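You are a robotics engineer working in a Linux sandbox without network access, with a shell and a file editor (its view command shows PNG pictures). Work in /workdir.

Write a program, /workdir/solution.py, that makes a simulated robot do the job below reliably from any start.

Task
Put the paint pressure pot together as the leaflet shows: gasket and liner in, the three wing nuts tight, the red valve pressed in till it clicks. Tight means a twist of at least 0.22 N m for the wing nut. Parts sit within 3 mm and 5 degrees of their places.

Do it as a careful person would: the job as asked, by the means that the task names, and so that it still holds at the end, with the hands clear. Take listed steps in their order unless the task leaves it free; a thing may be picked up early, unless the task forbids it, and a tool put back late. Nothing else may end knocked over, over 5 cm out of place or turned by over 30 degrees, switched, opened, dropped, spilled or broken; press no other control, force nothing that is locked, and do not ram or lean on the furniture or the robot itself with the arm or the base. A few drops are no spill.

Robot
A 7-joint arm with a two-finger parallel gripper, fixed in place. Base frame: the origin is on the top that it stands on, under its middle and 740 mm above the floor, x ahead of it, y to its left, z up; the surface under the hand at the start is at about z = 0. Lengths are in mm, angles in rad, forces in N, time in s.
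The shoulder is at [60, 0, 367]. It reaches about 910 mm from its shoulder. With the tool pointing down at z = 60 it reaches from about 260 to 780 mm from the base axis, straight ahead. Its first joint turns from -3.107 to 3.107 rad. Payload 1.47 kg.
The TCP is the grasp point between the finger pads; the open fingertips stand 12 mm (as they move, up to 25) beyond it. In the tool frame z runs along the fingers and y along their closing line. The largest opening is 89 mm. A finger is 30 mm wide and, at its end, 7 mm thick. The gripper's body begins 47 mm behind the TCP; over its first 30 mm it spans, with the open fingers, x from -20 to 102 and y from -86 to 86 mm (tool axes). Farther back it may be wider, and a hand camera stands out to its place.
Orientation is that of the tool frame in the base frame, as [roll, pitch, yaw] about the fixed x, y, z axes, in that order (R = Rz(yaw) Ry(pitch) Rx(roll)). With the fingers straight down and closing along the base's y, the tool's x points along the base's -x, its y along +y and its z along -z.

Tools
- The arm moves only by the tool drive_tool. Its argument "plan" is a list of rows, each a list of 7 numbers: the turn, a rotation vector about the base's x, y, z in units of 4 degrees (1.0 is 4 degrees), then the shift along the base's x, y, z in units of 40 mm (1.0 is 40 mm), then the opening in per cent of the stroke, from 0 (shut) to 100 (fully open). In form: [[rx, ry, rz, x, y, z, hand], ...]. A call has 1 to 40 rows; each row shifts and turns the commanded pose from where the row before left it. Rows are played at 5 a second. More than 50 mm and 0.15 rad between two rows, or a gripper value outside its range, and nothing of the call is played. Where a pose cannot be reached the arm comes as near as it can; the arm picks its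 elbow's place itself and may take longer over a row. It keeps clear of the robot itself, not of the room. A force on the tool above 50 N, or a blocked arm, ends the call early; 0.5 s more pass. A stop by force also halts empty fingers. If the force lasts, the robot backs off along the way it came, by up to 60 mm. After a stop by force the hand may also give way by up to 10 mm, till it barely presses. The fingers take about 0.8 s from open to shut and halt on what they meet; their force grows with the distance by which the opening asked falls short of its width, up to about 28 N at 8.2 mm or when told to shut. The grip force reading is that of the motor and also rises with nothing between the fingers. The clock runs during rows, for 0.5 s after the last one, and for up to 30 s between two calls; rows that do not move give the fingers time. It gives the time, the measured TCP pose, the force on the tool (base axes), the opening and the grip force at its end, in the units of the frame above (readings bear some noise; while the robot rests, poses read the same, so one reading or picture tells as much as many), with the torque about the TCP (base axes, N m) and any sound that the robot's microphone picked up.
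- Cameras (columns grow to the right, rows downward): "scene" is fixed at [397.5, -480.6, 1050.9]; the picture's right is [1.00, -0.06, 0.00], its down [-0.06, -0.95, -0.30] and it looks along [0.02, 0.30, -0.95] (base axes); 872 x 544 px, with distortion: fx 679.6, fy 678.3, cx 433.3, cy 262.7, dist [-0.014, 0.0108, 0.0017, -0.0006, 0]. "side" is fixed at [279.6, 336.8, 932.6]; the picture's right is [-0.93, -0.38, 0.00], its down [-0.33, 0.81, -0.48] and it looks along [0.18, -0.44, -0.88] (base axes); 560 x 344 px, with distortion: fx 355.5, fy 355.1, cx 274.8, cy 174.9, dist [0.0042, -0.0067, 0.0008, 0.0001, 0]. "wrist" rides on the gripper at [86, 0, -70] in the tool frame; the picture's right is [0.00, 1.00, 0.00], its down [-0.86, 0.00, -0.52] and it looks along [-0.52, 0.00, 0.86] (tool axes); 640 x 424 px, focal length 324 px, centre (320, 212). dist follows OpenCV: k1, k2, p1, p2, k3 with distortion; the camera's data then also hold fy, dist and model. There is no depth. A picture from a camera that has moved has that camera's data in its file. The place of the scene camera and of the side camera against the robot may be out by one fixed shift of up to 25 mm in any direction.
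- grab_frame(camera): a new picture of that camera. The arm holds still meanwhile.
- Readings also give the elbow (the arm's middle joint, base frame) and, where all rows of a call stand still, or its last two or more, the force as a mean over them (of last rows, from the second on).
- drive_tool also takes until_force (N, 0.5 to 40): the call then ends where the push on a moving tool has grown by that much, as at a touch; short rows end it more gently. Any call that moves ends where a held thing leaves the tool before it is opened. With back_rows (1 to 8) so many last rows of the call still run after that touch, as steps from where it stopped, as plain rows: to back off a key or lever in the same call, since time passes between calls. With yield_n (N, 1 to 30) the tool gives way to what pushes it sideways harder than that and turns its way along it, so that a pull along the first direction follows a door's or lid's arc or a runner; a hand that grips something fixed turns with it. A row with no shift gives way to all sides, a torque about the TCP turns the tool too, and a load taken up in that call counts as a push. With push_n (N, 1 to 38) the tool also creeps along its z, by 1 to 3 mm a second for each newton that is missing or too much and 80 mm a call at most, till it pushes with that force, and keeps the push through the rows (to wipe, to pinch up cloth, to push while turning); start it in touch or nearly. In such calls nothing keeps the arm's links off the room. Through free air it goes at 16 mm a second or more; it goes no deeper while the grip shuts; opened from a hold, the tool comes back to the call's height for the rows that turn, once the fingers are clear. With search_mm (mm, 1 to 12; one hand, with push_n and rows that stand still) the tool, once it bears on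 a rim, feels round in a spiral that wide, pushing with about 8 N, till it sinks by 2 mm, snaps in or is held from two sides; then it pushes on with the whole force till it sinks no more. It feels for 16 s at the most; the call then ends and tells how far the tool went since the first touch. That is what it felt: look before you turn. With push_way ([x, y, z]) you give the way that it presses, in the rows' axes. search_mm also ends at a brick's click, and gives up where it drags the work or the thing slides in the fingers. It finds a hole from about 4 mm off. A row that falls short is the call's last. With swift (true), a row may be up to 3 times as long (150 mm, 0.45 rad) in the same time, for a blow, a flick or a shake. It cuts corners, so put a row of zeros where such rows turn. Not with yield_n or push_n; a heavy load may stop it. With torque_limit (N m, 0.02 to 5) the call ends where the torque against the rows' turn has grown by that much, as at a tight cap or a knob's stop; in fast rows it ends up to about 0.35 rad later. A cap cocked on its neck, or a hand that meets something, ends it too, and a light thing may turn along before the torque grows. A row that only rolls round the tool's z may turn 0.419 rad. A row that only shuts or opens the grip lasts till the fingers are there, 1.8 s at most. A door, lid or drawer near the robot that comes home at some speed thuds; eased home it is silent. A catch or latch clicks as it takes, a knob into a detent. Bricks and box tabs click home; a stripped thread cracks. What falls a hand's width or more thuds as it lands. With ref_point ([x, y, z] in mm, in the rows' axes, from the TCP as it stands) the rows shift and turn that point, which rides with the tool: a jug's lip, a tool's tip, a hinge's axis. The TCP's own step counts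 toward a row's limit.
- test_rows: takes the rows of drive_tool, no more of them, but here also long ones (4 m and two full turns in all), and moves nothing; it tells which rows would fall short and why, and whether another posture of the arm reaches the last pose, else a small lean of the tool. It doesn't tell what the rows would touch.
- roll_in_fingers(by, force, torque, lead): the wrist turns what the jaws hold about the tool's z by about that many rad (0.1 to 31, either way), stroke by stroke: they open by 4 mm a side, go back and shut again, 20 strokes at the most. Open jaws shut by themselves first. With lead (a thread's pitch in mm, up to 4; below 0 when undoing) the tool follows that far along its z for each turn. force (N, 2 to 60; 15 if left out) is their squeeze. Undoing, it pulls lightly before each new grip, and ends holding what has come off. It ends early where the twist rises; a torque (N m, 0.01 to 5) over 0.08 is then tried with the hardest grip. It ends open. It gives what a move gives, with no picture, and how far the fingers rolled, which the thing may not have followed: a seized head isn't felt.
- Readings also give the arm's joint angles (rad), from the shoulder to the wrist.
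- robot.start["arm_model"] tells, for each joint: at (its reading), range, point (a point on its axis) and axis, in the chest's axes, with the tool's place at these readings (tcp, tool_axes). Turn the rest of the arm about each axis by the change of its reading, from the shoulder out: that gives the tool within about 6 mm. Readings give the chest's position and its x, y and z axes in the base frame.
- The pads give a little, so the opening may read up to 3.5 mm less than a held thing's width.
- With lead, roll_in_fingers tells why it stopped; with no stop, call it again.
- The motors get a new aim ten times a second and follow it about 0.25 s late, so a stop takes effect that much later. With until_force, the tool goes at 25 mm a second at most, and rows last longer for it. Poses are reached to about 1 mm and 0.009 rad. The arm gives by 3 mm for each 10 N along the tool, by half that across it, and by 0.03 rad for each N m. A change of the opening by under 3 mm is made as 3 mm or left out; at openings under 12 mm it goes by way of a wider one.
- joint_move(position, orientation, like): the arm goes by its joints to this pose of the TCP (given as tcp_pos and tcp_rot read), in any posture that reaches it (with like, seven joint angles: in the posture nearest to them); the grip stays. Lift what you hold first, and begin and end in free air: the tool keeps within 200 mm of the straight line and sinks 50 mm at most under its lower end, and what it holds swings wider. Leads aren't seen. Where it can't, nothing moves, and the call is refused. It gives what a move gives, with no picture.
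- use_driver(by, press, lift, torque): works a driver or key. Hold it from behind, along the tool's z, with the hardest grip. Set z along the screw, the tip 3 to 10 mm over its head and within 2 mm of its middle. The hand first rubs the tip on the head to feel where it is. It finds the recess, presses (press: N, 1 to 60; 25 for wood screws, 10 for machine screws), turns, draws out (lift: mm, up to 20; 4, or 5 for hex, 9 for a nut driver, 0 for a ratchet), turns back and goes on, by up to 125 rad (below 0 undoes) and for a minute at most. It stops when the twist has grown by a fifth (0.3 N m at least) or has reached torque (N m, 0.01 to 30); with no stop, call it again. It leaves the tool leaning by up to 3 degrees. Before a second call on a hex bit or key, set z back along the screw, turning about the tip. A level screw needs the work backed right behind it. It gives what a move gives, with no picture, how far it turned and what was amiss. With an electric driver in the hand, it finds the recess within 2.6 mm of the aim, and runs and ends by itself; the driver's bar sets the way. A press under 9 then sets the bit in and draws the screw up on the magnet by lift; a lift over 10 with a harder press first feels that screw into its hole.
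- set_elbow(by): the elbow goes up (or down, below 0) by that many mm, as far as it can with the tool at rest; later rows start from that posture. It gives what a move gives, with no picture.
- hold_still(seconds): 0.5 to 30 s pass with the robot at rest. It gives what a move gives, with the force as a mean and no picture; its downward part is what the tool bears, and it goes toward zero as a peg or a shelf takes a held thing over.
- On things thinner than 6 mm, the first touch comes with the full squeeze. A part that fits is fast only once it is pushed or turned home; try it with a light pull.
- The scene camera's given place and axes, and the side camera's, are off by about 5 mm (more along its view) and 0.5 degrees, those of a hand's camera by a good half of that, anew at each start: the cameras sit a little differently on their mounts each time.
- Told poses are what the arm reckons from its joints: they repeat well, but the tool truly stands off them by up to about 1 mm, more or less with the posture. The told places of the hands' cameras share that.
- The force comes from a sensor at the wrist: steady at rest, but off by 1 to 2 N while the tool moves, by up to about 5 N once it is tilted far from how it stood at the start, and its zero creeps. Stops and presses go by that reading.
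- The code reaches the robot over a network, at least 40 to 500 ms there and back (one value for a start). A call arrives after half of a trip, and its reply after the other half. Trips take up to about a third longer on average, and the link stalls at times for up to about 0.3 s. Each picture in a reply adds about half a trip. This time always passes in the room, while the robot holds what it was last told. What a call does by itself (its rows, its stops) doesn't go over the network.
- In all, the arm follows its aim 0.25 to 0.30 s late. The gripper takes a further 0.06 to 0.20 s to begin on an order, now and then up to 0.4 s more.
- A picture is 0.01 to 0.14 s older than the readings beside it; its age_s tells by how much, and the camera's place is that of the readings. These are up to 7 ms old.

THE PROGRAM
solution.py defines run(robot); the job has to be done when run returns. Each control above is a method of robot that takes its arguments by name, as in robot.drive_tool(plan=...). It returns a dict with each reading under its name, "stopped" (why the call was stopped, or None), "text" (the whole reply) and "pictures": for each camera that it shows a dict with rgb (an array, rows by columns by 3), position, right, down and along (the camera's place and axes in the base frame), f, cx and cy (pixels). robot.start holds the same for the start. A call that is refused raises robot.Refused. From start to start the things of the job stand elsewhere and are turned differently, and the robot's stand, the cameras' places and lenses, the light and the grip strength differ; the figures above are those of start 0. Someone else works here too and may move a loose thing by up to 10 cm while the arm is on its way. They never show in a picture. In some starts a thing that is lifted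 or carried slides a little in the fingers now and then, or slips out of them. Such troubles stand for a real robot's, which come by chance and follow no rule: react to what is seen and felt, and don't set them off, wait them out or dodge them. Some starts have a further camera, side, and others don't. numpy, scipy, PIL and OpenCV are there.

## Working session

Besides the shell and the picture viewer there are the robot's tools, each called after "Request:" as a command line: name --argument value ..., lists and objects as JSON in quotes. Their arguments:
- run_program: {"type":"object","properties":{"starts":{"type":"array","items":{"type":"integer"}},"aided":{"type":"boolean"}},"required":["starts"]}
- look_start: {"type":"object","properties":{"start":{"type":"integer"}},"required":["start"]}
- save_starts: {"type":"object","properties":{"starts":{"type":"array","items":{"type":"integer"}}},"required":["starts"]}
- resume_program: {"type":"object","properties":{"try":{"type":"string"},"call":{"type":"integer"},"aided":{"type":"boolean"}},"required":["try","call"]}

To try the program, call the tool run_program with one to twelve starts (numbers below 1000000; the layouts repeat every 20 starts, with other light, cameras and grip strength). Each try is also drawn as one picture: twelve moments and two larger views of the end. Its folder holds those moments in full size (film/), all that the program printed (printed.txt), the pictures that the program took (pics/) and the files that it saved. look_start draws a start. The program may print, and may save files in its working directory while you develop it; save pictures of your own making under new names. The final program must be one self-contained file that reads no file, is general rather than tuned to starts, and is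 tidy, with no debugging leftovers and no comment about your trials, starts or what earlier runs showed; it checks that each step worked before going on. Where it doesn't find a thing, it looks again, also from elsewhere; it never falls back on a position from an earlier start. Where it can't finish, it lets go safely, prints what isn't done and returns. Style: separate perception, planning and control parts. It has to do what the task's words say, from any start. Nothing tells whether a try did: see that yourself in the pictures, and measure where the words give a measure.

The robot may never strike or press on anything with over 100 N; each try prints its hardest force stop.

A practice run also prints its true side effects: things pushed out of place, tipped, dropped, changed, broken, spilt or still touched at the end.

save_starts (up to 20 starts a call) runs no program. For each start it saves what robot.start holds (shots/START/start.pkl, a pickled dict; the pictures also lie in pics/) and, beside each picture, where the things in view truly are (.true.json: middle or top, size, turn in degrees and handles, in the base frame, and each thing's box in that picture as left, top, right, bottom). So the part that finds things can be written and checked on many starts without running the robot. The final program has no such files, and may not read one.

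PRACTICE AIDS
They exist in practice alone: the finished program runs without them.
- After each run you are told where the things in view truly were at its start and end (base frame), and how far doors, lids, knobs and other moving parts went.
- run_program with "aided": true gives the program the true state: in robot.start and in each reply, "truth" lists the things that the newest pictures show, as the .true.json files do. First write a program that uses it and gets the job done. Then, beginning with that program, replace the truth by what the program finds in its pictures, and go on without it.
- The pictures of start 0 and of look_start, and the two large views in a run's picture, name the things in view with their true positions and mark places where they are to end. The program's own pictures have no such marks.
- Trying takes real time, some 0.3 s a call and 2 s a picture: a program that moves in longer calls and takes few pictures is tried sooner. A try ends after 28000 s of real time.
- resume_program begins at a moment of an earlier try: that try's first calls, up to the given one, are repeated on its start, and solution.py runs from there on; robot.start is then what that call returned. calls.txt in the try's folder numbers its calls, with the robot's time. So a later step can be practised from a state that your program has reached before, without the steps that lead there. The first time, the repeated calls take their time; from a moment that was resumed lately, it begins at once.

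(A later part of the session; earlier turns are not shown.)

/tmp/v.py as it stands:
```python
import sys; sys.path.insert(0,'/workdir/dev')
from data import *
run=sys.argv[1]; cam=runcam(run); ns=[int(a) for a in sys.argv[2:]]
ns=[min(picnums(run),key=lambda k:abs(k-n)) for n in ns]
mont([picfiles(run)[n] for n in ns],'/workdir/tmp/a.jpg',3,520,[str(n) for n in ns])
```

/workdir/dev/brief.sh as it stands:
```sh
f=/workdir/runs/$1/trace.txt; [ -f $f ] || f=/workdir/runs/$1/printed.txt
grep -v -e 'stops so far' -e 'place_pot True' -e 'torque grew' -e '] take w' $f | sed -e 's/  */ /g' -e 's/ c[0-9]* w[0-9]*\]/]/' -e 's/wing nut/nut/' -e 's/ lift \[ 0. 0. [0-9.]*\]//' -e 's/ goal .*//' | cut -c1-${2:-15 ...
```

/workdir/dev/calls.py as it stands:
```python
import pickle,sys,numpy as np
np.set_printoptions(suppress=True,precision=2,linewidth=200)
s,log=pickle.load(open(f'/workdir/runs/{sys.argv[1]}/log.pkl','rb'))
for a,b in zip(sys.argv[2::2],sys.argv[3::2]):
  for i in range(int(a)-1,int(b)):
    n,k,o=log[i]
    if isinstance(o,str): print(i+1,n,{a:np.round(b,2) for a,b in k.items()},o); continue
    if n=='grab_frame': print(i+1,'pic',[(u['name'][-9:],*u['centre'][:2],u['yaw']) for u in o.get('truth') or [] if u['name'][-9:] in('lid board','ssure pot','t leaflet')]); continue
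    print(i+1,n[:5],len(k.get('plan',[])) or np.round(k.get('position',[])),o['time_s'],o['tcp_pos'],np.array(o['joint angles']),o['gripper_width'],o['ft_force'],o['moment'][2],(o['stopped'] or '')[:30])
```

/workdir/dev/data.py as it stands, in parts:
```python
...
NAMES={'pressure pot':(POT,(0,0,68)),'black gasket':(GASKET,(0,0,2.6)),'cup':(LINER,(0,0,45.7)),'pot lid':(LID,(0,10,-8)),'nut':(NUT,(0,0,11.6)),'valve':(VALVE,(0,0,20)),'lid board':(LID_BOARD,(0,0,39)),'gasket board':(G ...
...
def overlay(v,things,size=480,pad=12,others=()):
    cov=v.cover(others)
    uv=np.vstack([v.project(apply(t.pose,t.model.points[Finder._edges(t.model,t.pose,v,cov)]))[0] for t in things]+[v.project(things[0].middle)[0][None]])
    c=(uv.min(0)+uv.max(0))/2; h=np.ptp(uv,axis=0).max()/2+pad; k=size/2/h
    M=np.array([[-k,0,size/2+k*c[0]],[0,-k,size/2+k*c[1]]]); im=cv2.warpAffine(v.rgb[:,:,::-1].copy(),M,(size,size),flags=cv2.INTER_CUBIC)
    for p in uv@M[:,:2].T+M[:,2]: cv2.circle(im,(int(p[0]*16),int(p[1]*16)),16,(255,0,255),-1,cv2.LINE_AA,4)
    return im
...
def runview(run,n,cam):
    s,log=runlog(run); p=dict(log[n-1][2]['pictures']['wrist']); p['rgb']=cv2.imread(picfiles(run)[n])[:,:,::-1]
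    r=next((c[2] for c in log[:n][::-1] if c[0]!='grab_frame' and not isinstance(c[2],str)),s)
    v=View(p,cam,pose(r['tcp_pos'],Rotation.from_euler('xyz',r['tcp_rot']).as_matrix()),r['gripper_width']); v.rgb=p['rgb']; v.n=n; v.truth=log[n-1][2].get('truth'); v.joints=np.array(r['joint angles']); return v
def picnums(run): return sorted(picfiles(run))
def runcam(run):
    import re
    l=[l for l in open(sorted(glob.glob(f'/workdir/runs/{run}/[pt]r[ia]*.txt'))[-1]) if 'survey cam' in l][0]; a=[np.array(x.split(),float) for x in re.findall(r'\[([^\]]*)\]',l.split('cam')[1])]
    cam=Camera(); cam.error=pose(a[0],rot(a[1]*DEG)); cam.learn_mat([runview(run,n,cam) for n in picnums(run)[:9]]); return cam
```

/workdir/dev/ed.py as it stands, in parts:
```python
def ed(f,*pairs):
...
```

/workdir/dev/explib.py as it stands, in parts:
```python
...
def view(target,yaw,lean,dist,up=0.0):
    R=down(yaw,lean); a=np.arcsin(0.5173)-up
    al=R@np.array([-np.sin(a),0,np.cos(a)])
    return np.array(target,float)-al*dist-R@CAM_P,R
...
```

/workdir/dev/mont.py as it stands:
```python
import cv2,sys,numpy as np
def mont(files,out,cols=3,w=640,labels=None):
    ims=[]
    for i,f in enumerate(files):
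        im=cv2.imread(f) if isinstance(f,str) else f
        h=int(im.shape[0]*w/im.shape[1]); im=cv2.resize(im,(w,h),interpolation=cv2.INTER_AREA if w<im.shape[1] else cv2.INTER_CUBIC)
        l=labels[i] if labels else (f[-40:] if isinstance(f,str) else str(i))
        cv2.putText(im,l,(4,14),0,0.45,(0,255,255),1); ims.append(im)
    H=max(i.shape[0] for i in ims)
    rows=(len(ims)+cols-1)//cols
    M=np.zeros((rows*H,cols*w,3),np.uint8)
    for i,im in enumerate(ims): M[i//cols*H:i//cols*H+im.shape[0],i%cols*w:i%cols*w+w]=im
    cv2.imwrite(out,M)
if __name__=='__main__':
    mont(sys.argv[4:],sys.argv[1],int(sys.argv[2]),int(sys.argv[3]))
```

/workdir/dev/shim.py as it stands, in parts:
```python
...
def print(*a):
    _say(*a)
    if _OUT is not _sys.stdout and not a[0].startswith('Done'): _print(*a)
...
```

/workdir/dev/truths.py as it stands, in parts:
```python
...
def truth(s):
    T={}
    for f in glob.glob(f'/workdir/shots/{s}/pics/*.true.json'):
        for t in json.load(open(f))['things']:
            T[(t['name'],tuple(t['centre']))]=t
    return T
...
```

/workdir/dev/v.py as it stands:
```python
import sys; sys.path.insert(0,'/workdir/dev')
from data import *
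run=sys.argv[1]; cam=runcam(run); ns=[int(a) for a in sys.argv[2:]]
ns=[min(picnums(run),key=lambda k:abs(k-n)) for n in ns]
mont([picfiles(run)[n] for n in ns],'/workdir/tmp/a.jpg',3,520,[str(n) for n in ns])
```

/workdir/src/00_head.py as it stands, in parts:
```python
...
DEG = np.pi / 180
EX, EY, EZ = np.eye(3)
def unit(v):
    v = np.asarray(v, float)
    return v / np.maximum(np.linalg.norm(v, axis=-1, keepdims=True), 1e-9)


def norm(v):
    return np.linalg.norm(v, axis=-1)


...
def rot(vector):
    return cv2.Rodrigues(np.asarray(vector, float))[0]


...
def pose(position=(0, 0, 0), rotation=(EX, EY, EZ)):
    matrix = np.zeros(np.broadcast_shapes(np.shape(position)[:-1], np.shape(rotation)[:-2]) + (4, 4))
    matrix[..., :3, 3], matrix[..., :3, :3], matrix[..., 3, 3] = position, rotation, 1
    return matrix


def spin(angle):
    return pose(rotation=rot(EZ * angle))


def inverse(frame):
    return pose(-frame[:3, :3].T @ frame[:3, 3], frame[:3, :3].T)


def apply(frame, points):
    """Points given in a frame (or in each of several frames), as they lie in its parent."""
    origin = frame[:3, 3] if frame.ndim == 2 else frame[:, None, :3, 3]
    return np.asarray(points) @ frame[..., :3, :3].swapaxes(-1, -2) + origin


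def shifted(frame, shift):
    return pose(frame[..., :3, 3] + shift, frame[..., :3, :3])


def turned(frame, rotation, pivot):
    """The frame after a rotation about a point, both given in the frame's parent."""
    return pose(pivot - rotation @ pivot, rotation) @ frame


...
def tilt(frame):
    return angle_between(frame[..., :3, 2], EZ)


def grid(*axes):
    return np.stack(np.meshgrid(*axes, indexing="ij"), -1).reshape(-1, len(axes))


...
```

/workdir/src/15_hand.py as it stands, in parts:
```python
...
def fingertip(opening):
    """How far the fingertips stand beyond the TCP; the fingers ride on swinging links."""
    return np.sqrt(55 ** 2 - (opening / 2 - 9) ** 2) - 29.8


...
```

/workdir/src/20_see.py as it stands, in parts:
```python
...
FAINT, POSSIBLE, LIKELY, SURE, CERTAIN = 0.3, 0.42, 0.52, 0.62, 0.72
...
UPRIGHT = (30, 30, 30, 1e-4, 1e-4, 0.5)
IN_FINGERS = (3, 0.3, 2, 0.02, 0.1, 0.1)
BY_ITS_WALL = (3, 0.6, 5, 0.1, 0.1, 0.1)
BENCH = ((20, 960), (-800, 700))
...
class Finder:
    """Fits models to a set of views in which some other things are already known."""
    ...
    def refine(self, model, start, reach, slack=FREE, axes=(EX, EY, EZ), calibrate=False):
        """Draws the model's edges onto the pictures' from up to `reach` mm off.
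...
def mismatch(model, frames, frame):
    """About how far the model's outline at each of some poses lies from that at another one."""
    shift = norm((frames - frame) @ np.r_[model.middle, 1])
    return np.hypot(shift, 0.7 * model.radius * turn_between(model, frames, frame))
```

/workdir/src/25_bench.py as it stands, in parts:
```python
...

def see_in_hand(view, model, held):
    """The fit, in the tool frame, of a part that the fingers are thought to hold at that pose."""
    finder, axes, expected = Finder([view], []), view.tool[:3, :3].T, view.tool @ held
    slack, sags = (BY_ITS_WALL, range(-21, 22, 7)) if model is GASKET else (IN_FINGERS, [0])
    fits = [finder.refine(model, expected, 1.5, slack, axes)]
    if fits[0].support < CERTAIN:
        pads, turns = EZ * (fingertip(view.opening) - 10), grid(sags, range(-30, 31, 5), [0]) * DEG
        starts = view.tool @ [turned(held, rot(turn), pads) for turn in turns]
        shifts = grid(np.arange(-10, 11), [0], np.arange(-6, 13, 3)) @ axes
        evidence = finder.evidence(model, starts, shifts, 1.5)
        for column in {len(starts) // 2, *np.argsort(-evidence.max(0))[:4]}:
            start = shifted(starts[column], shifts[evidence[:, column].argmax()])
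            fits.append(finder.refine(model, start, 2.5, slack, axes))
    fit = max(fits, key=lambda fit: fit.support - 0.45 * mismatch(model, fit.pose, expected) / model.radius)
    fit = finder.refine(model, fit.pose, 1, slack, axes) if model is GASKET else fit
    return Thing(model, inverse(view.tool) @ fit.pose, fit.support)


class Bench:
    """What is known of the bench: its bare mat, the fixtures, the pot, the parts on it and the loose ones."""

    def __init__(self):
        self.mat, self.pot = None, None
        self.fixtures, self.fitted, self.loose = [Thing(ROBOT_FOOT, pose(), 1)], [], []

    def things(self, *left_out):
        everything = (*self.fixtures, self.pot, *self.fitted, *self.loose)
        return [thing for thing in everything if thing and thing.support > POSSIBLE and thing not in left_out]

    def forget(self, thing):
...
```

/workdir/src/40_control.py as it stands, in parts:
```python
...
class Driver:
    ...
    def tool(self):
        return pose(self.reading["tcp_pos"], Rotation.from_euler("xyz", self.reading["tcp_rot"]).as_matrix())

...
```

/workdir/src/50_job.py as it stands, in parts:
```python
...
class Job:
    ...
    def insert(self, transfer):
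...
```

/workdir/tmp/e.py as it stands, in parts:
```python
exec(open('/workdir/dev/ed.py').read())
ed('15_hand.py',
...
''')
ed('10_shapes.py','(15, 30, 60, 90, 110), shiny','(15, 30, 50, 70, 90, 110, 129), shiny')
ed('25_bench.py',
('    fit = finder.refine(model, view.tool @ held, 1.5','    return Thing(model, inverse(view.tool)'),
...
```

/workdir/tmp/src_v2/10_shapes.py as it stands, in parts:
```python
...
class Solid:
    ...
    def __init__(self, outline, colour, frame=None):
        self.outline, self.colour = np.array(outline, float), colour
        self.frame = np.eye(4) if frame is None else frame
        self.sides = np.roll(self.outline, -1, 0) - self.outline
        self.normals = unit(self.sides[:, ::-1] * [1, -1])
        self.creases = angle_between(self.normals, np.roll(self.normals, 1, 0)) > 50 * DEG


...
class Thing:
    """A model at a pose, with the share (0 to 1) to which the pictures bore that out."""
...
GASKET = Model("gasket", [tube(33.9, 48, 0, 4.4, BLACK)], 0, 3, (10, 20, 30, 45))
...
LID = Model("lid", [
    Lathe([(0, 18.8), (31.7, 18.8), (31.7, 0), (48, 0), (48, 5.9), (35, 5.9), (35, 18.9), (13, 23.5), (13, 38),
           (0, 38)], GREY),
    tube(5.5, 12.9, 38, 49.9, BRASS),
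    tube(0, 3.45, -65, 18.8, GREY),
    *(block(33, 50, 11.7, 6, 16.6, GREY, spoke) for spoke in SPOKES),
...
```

```bash
cd /workdir; cat > dev/t_hand.py <<'E'
"""Re-fit the in-hand views of runs, from the held pose that the run had before each; compare with truth."""
from data import *
import re
MODELS={m.name:(m,off,n) for n,(m,off) in NAMES.items()}
def cases(run):
    cam=runcam(run)
    for l in open(f'/workdir/runs/{run}/trace.txt'):
        if 'see_in_hand' in l and 'err' in l:
            n=int(l[1:].split()[0]); a=[np.array(x.split(),float) for x in re.findall(r'\[([^\]]*)\]',l.split('see_in_hand')[1])]
            m,off,name=MODELS[re.search(r' w[\d.]+ ([a-z ]+) \[',l.split('see_in_hand')[1]).group(1)]; v=runview(run,n,cam); Y=float(re.search(r' Y(-?\d+)',l).group(1))
            R=v.tool[:3,:3]; r=R@a[1]*DEG; exp=pose(a[2]+rot(r)@m.middle-R@a[0]-m.middle,rot(EZ*(Y*DEG-r[2])))
            u=min((u for u in v.truth if u['name'].endswith(name)),key=lambda u:norm(u['centre']-a[2]))
            yield n,v,m,np.array(off),inverse(v.tool)@exp,u
def err(m,P,off,u): return min((apply(P@spin(k*2*np.pi/3*(m is LID)),off)-u['centre'] for k in range(3)),key=norm)
if __name__=='__main__':
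  ims=[];ls=[]
  for run,ns in (('025_start63',(135,137,198)),('025_start76',(131,249)),('025_start66',(411,)),('025_start77',(243,293))):
    for n,v,m,off,held,u in cases(run):
        if n in ns:
            t0=time.time(); r=see_in_hand(v,m,held); t=Thing(m,v.tool@r.pose); E=v.tool@held
            T=pose(np.array(u['centre'])-off,rot(EZ*u['yaw']*DEG)); f=Finder([v],[]).refine(m,T,1.5,IN_FINGERS,v.tool[:3,:3].T)
            print(run,n,'exp',err(m,E,off,u),'fit %.2f'%r.support,err(m,t.pose,off,u),'T%.0f'%(tilt(t.pose)/DEG),u['tilt'],'| from truth %.2f'%f.support,err(m,f.pose,off,u),'%.1fs'%(time.time()-t0)); ims.append(overlay(v,[t],pad=25)); ls.append(f'{run} {n}')
  mont(ims,'/workdir/tmp/a.jpg',4,380,ls)
E
cd dev; python3 t_hand.py
```

```text
025_start63 135 exp [ 0.06 -0.51  6.74] fit 0.41 [ 6.59 -0.63  6.78] T15 0 | from truth 0.67 [ 0.49 -0.53 -0.27] 0.5s
025_start63 137 exp [ 6.25 -0.26  5.77] fit 0.64 [ 5.96 -0.11  5.17] T2 5 | from truth 0.68 [ 0.69 -0.11  0.76] 0.5s
025_start63 198 exp [-5.82 -2.2  21.1 ] fit 0.65 [-6.87 -2.45 19.95] T1 0 | from truth 0.54 [ 0.55 -0.07  0.02] 0.5s
025_start76 131 exp [ 0.1  -0.02 -0.4 ] fit 0.60 [ 0.87 -0.71  1.57] T0 0 | from truth 0.60 [ 0.88 -0.73  1.6 ] 0.4s
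025_start76 249 exp [-1.33  4.11  2.41] fit 0.47 [-0.62  1.87 -3.31] T11 3 | from truth 0.65 [ 0.22 -1.1  -0.03] 0.4s
025_start66 411 exp [-1.94  0.37  3.88] fit 0.71 [-0.78  0.75  3.71] T2 0 | from truth 0.37 [1.27 0.27 0.77] 0.5s
025_start77 243 exp [0.21 0.5  3.25] fit 0.38 [0.44 0.3  2.93] T1 4 | from truth 0.37 [-0.34  0.26  0.08] 0.4s
025_start77 293 exp [ 0.38  1.39 -0.71] fit 0.53 [-0.38  0.6  -1.73] T1 0 | from truth 0.69 [0.28 0.04 1.75] 0.5s
```

View /workdir/tmp/a.jpg

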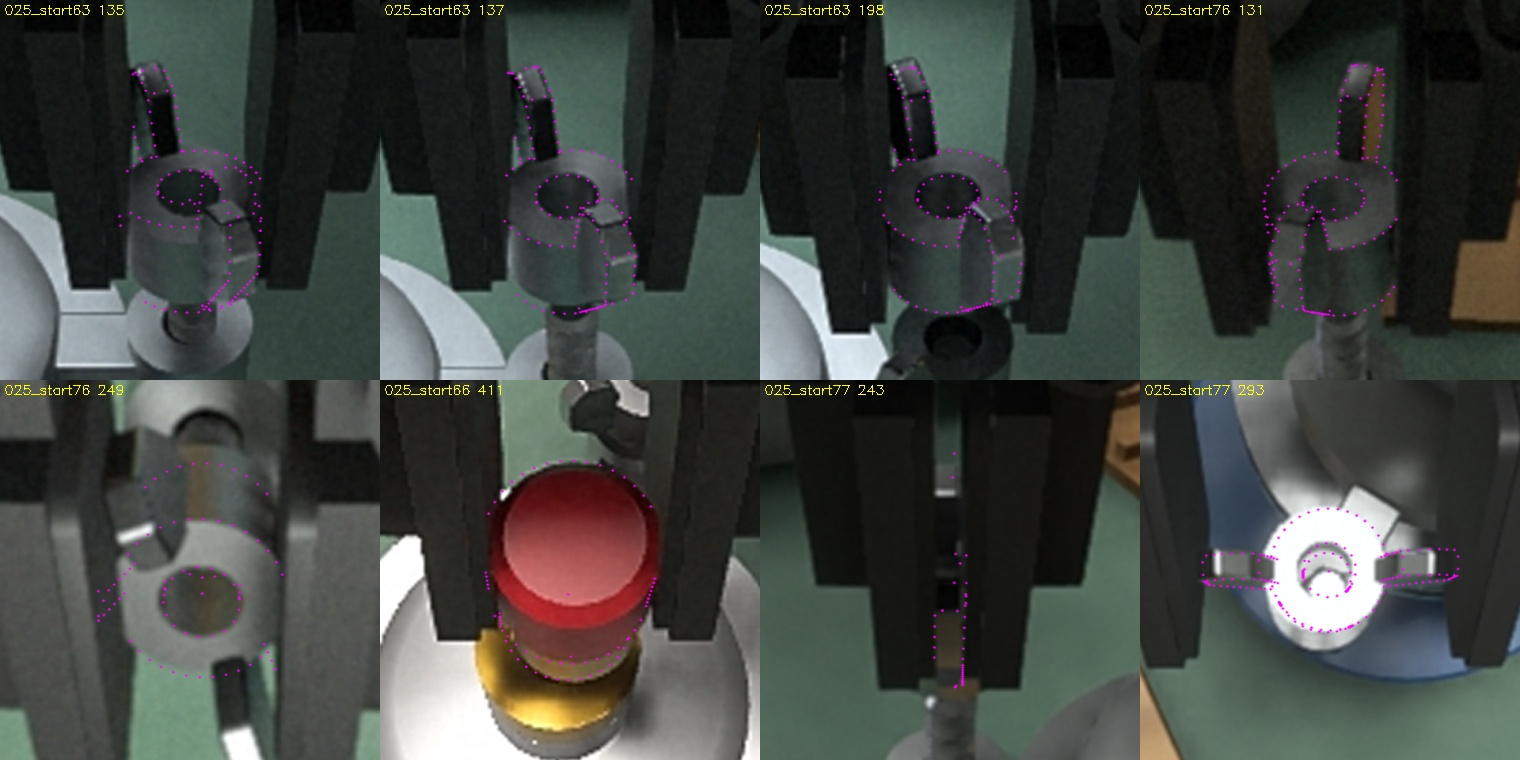

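```bash
cd /workdir; sh dev/brief.sh 025_start76 170 | awk -F'[][ ]' '($2>=215 && $2<=249)' | grep '^\['; grep "take w" runs/025_start76/trace.txt;  python3 dev/calls.py 025_start76 229 249 | cut -c1-170 | grep -v pic; python3 - <<'E'
import sys; sys.path.insert(0,'/workdir/dev')
from data import *
run='025_start76'; cam=runcam(run)
for n in picnums(run):
    if 228<n<260:
        v=runview(run,n,cam); u=min((u for u in v.truth if u['name']=='wing nut'),key=lambda u:norm(u['centre']-v.tool[:3,3])); print(n,apply(inverse(v.tool),u['centre']),u['tilt'],u['yaw'],v.tool[:3,0],v.tool[:3,2])
E
cat dev/t_close.py dev/t_survey.py; python3 dev/v.py 025_start76 232 240 249
```

```text
[220 462s] place 2v nut [ 673.2 -319.6 9.2] T90.9 Y45 s0.70 | err [ 0.4 -0.8 1. ] T90 Y-135.0
[226 481s] place 4v nut [ 673.2 -319.6 9. ] T88.9 Y45 s0.66 | err [ 0.5 -0.8 1.2] T90 Y-135.0
[226 481s] to_seat w37 cost 5.96 lean 1/90 tipz 15.5
[235 502s] REFUSED joint_move it found no way there; nothing moved
[240 526s] place_pot False 1v pot [ 389.6 -129.3 -0. ] T0.0 Y40 s0.81 | err [-0.4 -0.3 -0. ] T0 Y-79.0
[249 543s] see_in_hand d [-5.9 0. -2.2] r [-0.1 10.7 0.7] w16.7 nut [ 447.6 -120.1 139.1] T10.7 Y175 s0.47 | err [-0.7 1.9 -3.5] T3 Y-54.0
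[249 543s] place_pot False 1v pot [ 390. -129. -0.] T0.0 Y40 s0.81 | err [ 0. -0. -0.] T0 Y-79.0
[41 96s c44 w243] take w 16.7 f 28.0
[72 147s c52 w307] take w 57.6 f 21.8
[99 191s c58 w365] take w 26.0 f 27.7
[126 232s c63 w438] take w 17.3 f 28.0
[176 350s c72 w610] take w 17.3 f 28.2
[232 499s c91 w814] take w 16.7 f 28.0
[427 896s c121 w1548] take w 19.9 f 27.9
230 drive 3 494.9 [683.5, -330.3, 25.1] [-0.49  1.29  0.01  0.87  0.    0.96  0.29] 54.3 [-0.7, -0.5, -0.7] 0.0 
231 drive 1 497.1 [683.7, -330.2, 25.6] [-0.49  1.29  0.01  0.87  0.    0.96  0.29] 35.5 [-0.3, -0.2, 0.3] -0.01 
232 drive 4 498.6 [682.8, -330.2, 67.7] [-0.49  1.19  0.    0.94  0.01  0.99  0.29] 16.7 [-0.7, -0.3, -1.1] -0.01 
233 joint [ 683. -330.  142.] 499.8 [683.3, -329.6, 142.0] [-0.49  1.06  0.    0.96  0.01  1.1   0.29] 16.7 [-0.7, 0.2, -1.2] 0.0 
234 joint [ 683. -330.  217.] 501.7 [683.0, -330.3, 215.8] [-0.49  0.98 -0.    0.88  0.01  1.26  0.29] 16.7 [-0.4, -0.5, -0.9] 0.0 
235 joint_move {'position': array([ 451.38, -134.01,  255.98]), 'like': array([-0.75,  0.95,  0.04,  1.36,  0.71,  2.24, -2.61]), 'orientation': array([-1.78, -1.57,  0.5
236 drive 40 511.2 [557.6, -239.8, 163.9] [-0.76  0.99  0.3   1.08  0.1   1.64 -0.8 ] 16.7 [-0.6, -0.8, -0.6] -0.09 
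237 drive 40 519.9 [474.1, -153.2, 214.1] [-1.1   1.06  0.65  1.31  0.25  1.93 -1.83] 16.7 [-0.9, -1.3, -0.7] -0.2 
238 drive 17 524.0 [451.2, -134.5, 256.4] [-1.27  1.14  0.81  1.42  0.34  2.   -2.24] 16.7 [-0.9, -0.7, -0.7] -0.18 
239 joint [ 451. -134.  160.] 525.7 [451.7, -133.8, 159.9] [-0.75  1.18  0.05  1.24  0.66  2.16 -2.68] 16.7 [-0.9, -1.1, -0.8] -0.19 
241 joint [ 451. -134.  216.] 527.8 [451.1, -133.2, 215.5] [-0.76  1.03  0.06  1.33  0.68  2.2  -2.64] 16.7 [-0.5, -1.4, -0.8] -0.16 
242 joint [ 436. -248.  206.] 531.4 [435.9, -248.0, 205.6] [-0.57  0.11 -0.02  2.29  0.01  0.74 -1.22] 16.7 [-0.4, -0.5, -1.2] -0.01 
244 joint [ 263. -110.  206.] 534.9 [262.8, -110.2, 205.6] [-0.5  -0.72  0.01  3.02  0.01  0.84  0.96] 16.7 [-0.3, -0.4, -0.9] 0.0 
246 joint [ 360. -105.  243.] 538.8 [359.4, -104.7, 242.2] [-0.59  0.16 -0.02  2.17  0.36  1.52 -0.85] 16.7 [-0.6, -0.9, -0.9] -0.11 
247 joint [ 452. -134.  216.] 541.8 [452.4, -134.6, 215.9] [-0.74  1.03  0.03  1.33  0.7   2.2  -2.65] 16.7 [-0.9, -1.1, -0.9] -0.19 
248 joint [ 452. -134.  160.] 542.8 [452.2, -135.0, 160.0] [-0.75  1.17  0.04  1.25  0.67  2.15 -2.68] 16.7 [-0.6, -1.2, -1.2] -0.17 
229 [-4.43 -0.27 62.83] 90 -135.0 [ 0.71 -0.71  0.02] [ 0.02 -0.01 -1.  ]
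240 [-5.9  -0.58 10.46] 3 -54.0 [-0.  0.  1.] [-0.3   0.95 -0.  ]
243 [-4.96  0.12 10.58] 87 -62.0 [0.81 0.59 0.  ] [ 0.  0. -1.]
245 [-5.26  0.28 10.6 ] 87 179.0 [ 0.11 -0.99  0.  ] [ 0.  0. -1.]
249 [-6.    0.12 11.46] 3 -54.0 [0. 0. 1.] [-0.29  0.96 -0.  ]
251 [-5.55  0.55 10.53] 8 -54.0 [-0.06  0.17  0.98] [-0.28  0.94 -0.19]
from data import *
# true and false supports in pairs of close views
for s in [int(a) for a in sys.argv[1:]] or ALL:
    vs,T=load(s); print(s)
    for t in T: t.support=1
    for m,tag in((NUT,'nut'),(VALVE,'valve'),(LID,'lid'),(LINER,'cup'),(GASKET,'gasket')):
        o=[]
        for t in [t for t in T if t.model is m]:
            c=np.array(t.t['centre'],float); cv=[v for v in vs if v.tag.startswith(tag) and norm(v.project(c)[0]-v.centre)<70][:2]
            if len(cv)<2: continue
            b=Bench(); b.pot=[u for u in T if u.model is POT][0]; b.fixtures+=[u for u in T if not len(u.model.tilts) and u.model is not POT]; b.loose=[Thing(u.model,u.pose,1) for u in T if len(u.model.tilts) and u is not t and not u.t['tilt']]
            g=Thing(m,shifted(t.pose,(25,-20,0))@spin(.5),1); b.loose.append(g); t0=time.time(); b.place(g,cv); dt=time.time()-t0
            f=b.seek(m,cv,around(c,140))
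            o.append('%.2f e%.0f T%.0f/%d %.0fs f%.2f'%(g.support,min(norm(apply(g.pose@spin(k*2.0944),t.off)-c) for k in range(3)),tilt(g.pose)/DEG,t.t['tilt'],dt,f[0].support if f else 0))
        print(' ',tag,'x',' | '.join(o),flush=True)
from data import *
BENCH=((20,960),(-800,700))
def err(f,T): 
    u=min((u for u in T if u.model is f.model),key=lambda u:norm(apply(f.pose,u.off)-u.t['centre']),default=None)
    if u is None: return -1
    return mismatch(f.model,f.pose,u.pose) if not u.t['tilt'] else norm(apply(f.pose,u.off)-u.t['centre'])
def show(n,fits,T,t0): print('  ',n,'%.1fs'%(time.time()-t0),' '.join('%.2f/%.0f'%(f.support,err(f,T))+('T%.0f'%(tilt(f.pose)/DEG) if tilt(f.pose)>.1 else '') for f in fits),flush=True)
if __name__=='__main__':
  for s in [int(a) for a in sys.argv[1:]] or ALL:
    vs,T=load(s,False); sv=vs[:9]; known=[Thing(ROBOT_FOOT,pose())]; print(s)
    for m,lifts,n in((LEAFLET,(0,),3),(POT,(0,),2),(GASKET,(0,8,17),4),(LINER,(0,8),4),(LID,(13,),4),(LID_BOARD,(0,),3),(GASKET_BOARD,(0,),3),(VALVE,(0,8,21),3),(NUT,(0,8),12)):
        t0=time.time(); fits=Finder(sv,known).find(m,BENCH,lifts,peaks=n,wanted=3 if m is NUT else 1); show(m.name,fits,T,t0)
        if fits[0].support<0.6 and len(m.tilts):
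            t0=time.time(); fits=sorted(fits+Finder(sv,known).find(m,BENCH,(0,9,18),np.r_[0,m.tilts],peaks=n,wanted=3 if m is NUT else 1),key=lambda f:-f.support); show(' any',fits,T,t0)
        known.append(fits[0])
        if m is POT:
            t0=time.time(); F=Finder([v for v in vs if v.tag in('pot','survey')],[]); p=F.refine(POT,fits[0].pose,8,LEVEL,True); p=F.refine(POT,p.pose,3,LEVEL,True); show('cal',[p],T,t0); e=inverse(FIX[s])@vs[0].camera.error; print('   ',e[:3,3],rotvec(e[:3,:3])/DEG)
            known[1:]=[Finder(sv,[]).refine(LEAFLET,known[1].pose,10,LEVEL),p]; show('leaf',known[1:2],T,t0)
```

View /workdir/tmp/a.jpg

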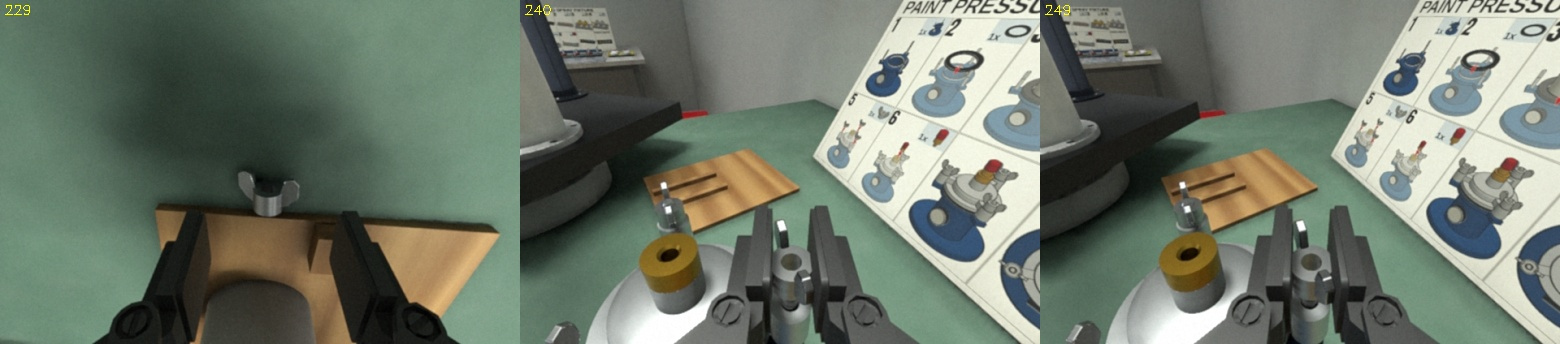

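```bash
cd /workdir; cp -r src tmp/src_v3; cat > dev/t_hand2.py <<'E'
from t_hand import *
import data
RUNS=[os.path.basename(d) for d in sorted(glob.glob('/workdir/runs/02[145]_*'))]
def allcases(models):
    for run in RUNS:
        pe=np.median([np.array(re.search(r'err \[([^\]]*)\]',l).group(1).split(),float) for l in open(f'/workdir/runs/{run}/trace.txt') if 'place_pot True' in l and 'err' in l],0)
        for c in cases(run):
            if c[2] in models and not (run=='025_start63' and c[0]>135) and not (run=='025_start76' and 240<c[0]<260): yield (run,pe)+c
def test(C,fn,label,verbose=False):
    rng=np.random.default_rng(0)
    for slide in (0,1):
      for model in {c[4] for c in C}:
        E=[]
        for run,pe,n,v,m,off,held,u in C:
            if m is not model: continue
            h=held
            if slide:
                if abs(err(m,v.tool@held,off,u)[2])>2.5: continue
                h=inverse(v.tool)@shifted(v.tool@held,EZ*rng.uniform(3,8)); h[1,3]=held[1,3]
            r=fn(v,m,h); e=err(m,v.tool@r.pose,off,u)-pe; E.append((norm(e[:2]),abs(e[2]),r.support))
            if verbose and (E[-1][0]>1.8 or E[-1][1]>2): print('    ',slide,run,n,m.name,'w%.0f'%v.opening,e,'%.2f'%r.support)
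        E=np.array(E); print(label,'slide' if slide else 'plain',model.name,len(E),'xy',np.percentile(E[:,0],[50,90,100]),'z',np.percentile(E[:,1],[50,90,100]),'s',np.percentile(E[:,2],[10,50]),flush=True)
if __name__=='__main__':
    C=list(allcases([eval(a) for a in sys.argv[1:]])); test(C,see_in_hand,'now',True)
E
cd dev; (python3 t_hand2.py NUT > ../tmp/o1 2>&1 &  python3 t_hand2.py VALVE > ../tmp/o2 2>&1; wait); grep -h now ../tmp/o1 ../tmp/o2; grep -c '^    ' ../tmp/o1 ../tmp/o2; tail -3 ../tmp/o1
```

```text
now plain wing nut 55 xy [0.71 1.27 6.1 ] z [0.67 1.54 6.78] s [0.47 0.68]
now slide wing nut 53 xy [1.62 5.53 9.54] z [2.51 6.44 8.83] s [0.37 0.66]
now plain valve 24 xy [ 0.63  1.34 18.79] z [ 0.4   2.17 24.65] s [0.58 0.75]
now slide valve 21 xy [1.16 2.24 6.9 ] z [0.75 4.67 7.86] s [0.49 0.74]
../tmp/o1:41
../tmp/o2:11
     1 025_start77 151 wing nut w17 [-8.6   4.13 -8.83] 0.54
     1 025_start77 293 wing nut w37 [0.41 1.44 6.3 ] 0.43
now slide wing nut 53 xy [1.62 5.53 9.54] z [2.51 6.44 8.83] s [0.37 0.66]
```

```bash
cd /workdir; grep '^ *0' tmp/o1 tmp/o2; python3 - <<'E'
exec(open('dev/ed.py').read())
ed('10_shapes.py','> 50 * DEG','> 40 * DEG')
ed('20_see.py','''IN_FINGERS = (3, 0.3, 2, 0.02, 0.1, 0.1)
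BY_ITS_WALL = (3, 0.6, 5, 0.1, 0.1, 0.1)''','''IN_FINGERS = (0.5, 0.3, 0.7, 0.03, 0.1, 0.1)
BY_ITS_WALL = (3, 0.6, 5, 0.1, 0.1, 0.1)''')
ed('25_bench.py',('def see_in_hand(view, model, held):','class Bench:'),'''def see_in_hand(view, model, held):
    """The fit, in the tool frame, of a part that the fingers are thought to hold at that pose.

    One picture tells little about the distance, so a slide downward is taken to be likelier than any other shift.
    """
    finder, expected, closing = Finder([view], []), view.tool @ held, view.tool[:3, 1]
    down = unit(closing * closing[2] - EZ)
    axes = np.array([np.cross(closing, down), closing, down])
    slack, sags = (BY_ITS_WALL, range(-21, 22, 7)) if model is GASKET else (IN_FINGERS, [0])

    def likelihood(fit):
        slide = np.clip((fit.middle - apply(expected, model.middle)) @ down, 0, 10)
        stray = mismatch(model, fit.pose, shifted(expected, slide * down))
        return fit.support - (0.7 * stray + 0.1 * slide) / model.radius

    fits = [finder.refine(model, shifted(expected, slide * down), 1.5, slack, axes) for slide in np.arange(0, 10, 1.5)]
    if max(map(likelihood, fits)) < SURE:
        pads, turns = EZ * (fingertip(view.opening) - 10), grid(sags, range(-30, 31, 5), [0]) * DEG
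        starts = view.tool @ [turned(held, rot(turn), pads) for turn in turns]
        shifts = grid(np.arange(-10, 11), [0], np.arange(-6, 13, 3)) @ axes
        evidence = finder.evidence(model, starts, shifts, 1.5)
        for column in {len(starts) // 2, *np.argsort(-evidence.max(0))[:4]}:
            start = shifted(starts[column], shifts[evidence[:, column].argmax()])
            fits.append(finder.refine(model, start, 2.5, slack, axes))
    fit = finder.refine(model, max(fits, key=likelihood).pose, 1, slack, axes)
    return Thing(model, inverse(view.tool) @ fit.pose, fit.support)


''')
E
cd dev; (python3 t_hand2.py NUT > ../tmp/o1 2>&1 &  python3 t_hand2.py VALVE > ../tmp/o2 2>&1; wait); cat ../tmp/o1 ../tmp/o2
```

```text
tmp/o1:     0 021_start56 262 wing nut w37 [ 1.8   1.08 -2.52] 0.66
tmp/o1:     0 021_start56 284 wing nut w17 [1.66 1.32 1.43] 0.52
tmp/o1:     0 025_start63 135 wing nut w17 [ 6.09 -0.33  6.78] 0.41
tmp/o1:     0 025_start77 243 wing nut w4 [0.84 0.9  2.93] 0.38
tmp/o2:     0 025_start66 411 valve w20 [-0.28 -0.55  3.71] 0.71
tmp/o2:     0 025_start66 425 valve w20 [ 0.08 -0.97  2.6 ] 0.76
tmp/o2:     0 025_start72 513 valve w18 [  8.94 -16.53  24.65] 0.14
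     0 021_start43 240 wing nut w17 [-1.75  0.81 -0.69] 0.69
now plain wing nut 55 xy [0.56 1.26 1.93] z [0.49 1.14 1.9 ] s [0.53 0.7 ]
     1 021_start55 242 wing nut w17 [-0.99 -0.26 -2.02] 0.70
     1 021_start56 262 wing nut w37 [-4.04  0.07  3.91] 0.28
     1 021_start56 284 wing nut w17 [1.63 1.11 1.44] 0.57
     1 025_start74 131 wing nut w17 [0.75 0.61 2.27] 0.68
now slide wing nut 53 xy [0.59 1.3  4.04] z [0.6  1.42 3.91] s [0.52 0.7 ]
     0 021_start55 579 valve w20 [ 2.18  0.81 -0.62] 0.49
     0 025_start66 411 valve w20 [-1.08 -0.67  2.25] 0.74
     0 025_start66 425 valve w20 [ 0.27 -0.75  3.61] 0.80
     0 025_start72 513 valve w18 [  9.4  -17.39  24.65] 0.14
now plain valve 24 xy [ 0.65  1.51 19.77] z [ 0.39  1.81 24.65] s [0.5  0.72]
now slide valve 21 xy [0.58 1.02 1.39] z [0.54 1.   1.19] s [0.62 0.72]
```

```bash
cd /workdir/dev; (python3 t_hand2.py GASKET > ../tmp/o1 2>&1 &  python3 t_hand2.py LINER LID > ../tmp/o2 2>&1; wait); cat ../tmp/o1 ../tmp/o2; cat t_drop.py t_plan.py
```

```text
now plain gasket 42 xy [0.5  0.98 1.34] z [0.37 0.84 1.34] s [0.65 0.74]
now slide gasket 40 xy [0.52 0.96 1.33] z [0.37 0.84 1.15] s [0.65 0.74]
now plain liner 40 xy [0.65 1.11 1.27] z [0.4  0.81 1.14] s [0.8  0.85]
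     0 025_start72 101 lid w7 [-8.81 -4.58  1.74] 0.04
now plain lid 40 xy [0.48 0.91 9.93] z [0.31 0.59 1.74] s [0.72 0.78]
now slide liner 40 xy [0.63 1.03 1.24] z [0.42 0.81 1.11] s [0.8  0.85]
     1 025_start72 101 lid w7 [-8.62 -5.13  2.22] 0.06
now slide lid 39 xy [ 0.47  0.86 10.03] z [0.31 0.58 2.22] s [0.72 0.78]
from t_plan import *
rng=np.random.default_rng(int(sys.argv[1]))
def stable(m):
    H=ConvexHull(m.points); com={NUT:9.3,LID:12,VALVE:22,LINER:39,GASKET:2.2}[m]*EZ
    up=unit(rng.normal(size=3)); P=m.points[H.vertices]-com
    for k in range(400):
        c=unit(up+rng.normal(size=(30,3))*0.05*0.99**k); h=-(c@P.T).min(1)
        if h.min()< -(P@up).min(): up=c[h.argmin()]
    return rot(EZ*rng.uniform(0,7))@swing(up,EZ)
for it in range(int(sys.argv[2])):
    s=rng.choice(ALL); b=bench_of(s); arm=Arm(pickle.load(open(f'/workdir/shots/{s}/start.pkl','rb')))
    order=[GASKET,LINER,LID,NUT,VALVE]; m=[NUT,NUT,NUT,LID,LINER,VALVE,GASKET][it%7]; part=PARTS[m]; k=0
    for t in b.loose:
        if order.index(t.model)<order.index(m):
            t.pose=b.pot.pose@(STUDS[k] if t.model is NUT else pose())@pose(EZ*PARTS[t.model].seat); k+=t.model is NUT
    t=rng.choice([t for t in b.loose if t.model is m]); seat=b.pot.pose@(STUDS[rng.integers(3)] if m is NUT else pose())@pose(EZ*part.seat); p0=t.middle
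    while True:
        p=(p0+(b.pot.middle-p0)*rng.uniform()+rng.normal(size=3)*40)*[1,1,0]; t.pose=pose(p)@m.resting(stable(m))
        if any(o.distance((p+4*EZ)[None])[0]<-3 for o in b.fixtures): t.pose=shifted(t.pose,8*EZ)
        elif b.pot.distance((p+6*EZ)[None])[0]<-3: t.pose=shifted(t.pose,12.5*EZ)
        if min(o.distance(t.hull).min() for o in b.things(t))>-0.5: break
    o='%s %d T%.0f z%.0f pot%.0f r%.0f'%(m.name.split()[-1],s,tilt(t.pose)/DEG,t.hull[:,2].min(),norm((t.middle-b.pot.middle)[:2]),norm((t.middle-arm.shoulder)[:2])); t0=time.time()
    P=Planner(arm,b.mat,b.things(t))
    for _ in range(5):
        tr=P.to_seat(part,t,seat)
        if tr: o+=' | SEAT '+describe(arm,t,tr).split('tipz')[0]; break
        tr=P.to_mat(part,t); o+=' | MAT '+describe(arm,t,tr).split('tipz')[0]
        if not tr:
            t1=time.time(); p=P.push(t); o+=' | PUSH '+('NONE' if not p else 'lean %.0f %.0fs'%(lean_of(p[0])/DEG,time.time()-t1))
            if not p: pickle.dump((s,t.pose),open(f'/workdir/tmp/drop{sys.argv[1]}_{it}.pkl','wb')); o+=str([(u.model.name,round(float(u.distance(t.middle[None])[0]))) for u in b.things(t) if u.distance(t.middle[None])[0]<50]); break
            t.pose=shifted(t.pose,p[1])
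            while P._room(t.hull,0).min()>1.2 or (t.hull[:,2].min()>1 and P._room(t.hull,0).min()>.3): t.pose=shifted(t.pose,-.3*EZ)
            continue
        t.pose=tr.goal; o+='T%.0f'%(tilt(t.pose)/DEG)
        if tilt(t.pose)<30*DEG: t.pose=pose(t.middle*[1,1,0])
    print(o,'%.0fs'%(time.time()-t0),flush=True)
from data import *
PARTS={GASKET:GASKET_PART,LINER:LINER_PART,LID:LID_PART,NUT:NUT_PART,VALVE:VALVE_PART}
def bench_of(s):
    f=f'/workdir/tmp/bench{s}.pkl'; M={m.name:m for m in(POT,GASKET,LINER,LID,NUT,VALVE,LID_BOARD,GASKET_BOARD,LEAFLET)}
    if not os.path.exists(f):
        vs,T=load(s); b=Bench(); b.map_mat(vs[:9])
        for t in T:
            if t.t['tilt']:
                c=np.array(t.t['centre'],float); cv=[v for v in vs[9:] if norm(v.project(c)[0]-v.centre)<70]; F=Finder(cv,[])
                t.pose=F.refine(t.model,F.find(t.model,around(c,60),(0,9,18),np.r_[0,t.model.tilts],peaks=2)[0].pose,2).pose
        pickle.dump((b.mat,[(t.model.name,t.pose) for t in T]),open(f,'wb'))
    b=Bench(); b.mat,T=pickle.load(open(f,'rb'))
    for n,p in T:
        t=Thing(M[n],p,1)
        if t.model is POT: b.pot=t
        elif t.model in PARTS: b.loose.append(t)
        else: b.fixtures.append(t)
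    return b
def describe(arm,t,tr):
    if tr is None: return 'NONE'
    a,c=t.pose@tr.grasp,tr.goal@tr.grasp; q=arm.solve(np.array([a,c]))[0]
    return 'w%.0f cost %.2f lean %.0f/%.0f tipz %.1f j7 %.1f/%.1f j3 %.1f/%.1f lift %s'%(tr.handle.width,tr.cost,lean_of(a)/DEG,lean_of(c)/DEG,apply(tr.grasp,EZ*fingertip(tr.handle.width))[2],q[0,6],q[1,6],q[0,2],q[1,2],tr.lift.round())
if __name__=='__main__':
  for s in [int(a) for a in sys.argv[1:]] or ALL:
    b=bench_of(s); start=pickle.load(open(f'/workdir/shots/{s}/start.pkl','rb')); arm=Arm(start); print(s); k=0
    for m,part in PARTS.items():
        for t in [t for t in b.loose if t.model is m]:
            seat=b.pot.pose@(STUDS[k] if m is NUT else pose())@pose(EZ*part.seat); k+=m is NUT
            t.pose=b.grounded(t); t0=time.time(); P=Planner(arm,b.mat,b.things(t)); vp=P.viewpoints(t,2,[],arm.at,hand_balls(STROKE)); t1=time.time()
            for _ in range(3):
                tr=P.to_seat(part,t,seat); print('  ',m.name.split()[-1],'vp',(lean_of(vp)/DEG).round(),'%.1fs %.1fs'%(t1-t0,time.time()-t1),describe(arm,t,tr),flush=True)
                if tr: break
                tr=P.to_mat(part,t); print('  ',m.name.split()[-1],'MAT %.1fs'%(time.time()-t1),describe(arm,t,tr),tr and tr.goal[:3,3])
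                if not tr: break
                t.pose=tr.goal
            t.pose=seat if m is not NUT else shifted(seat,-7.5*EZ)
```

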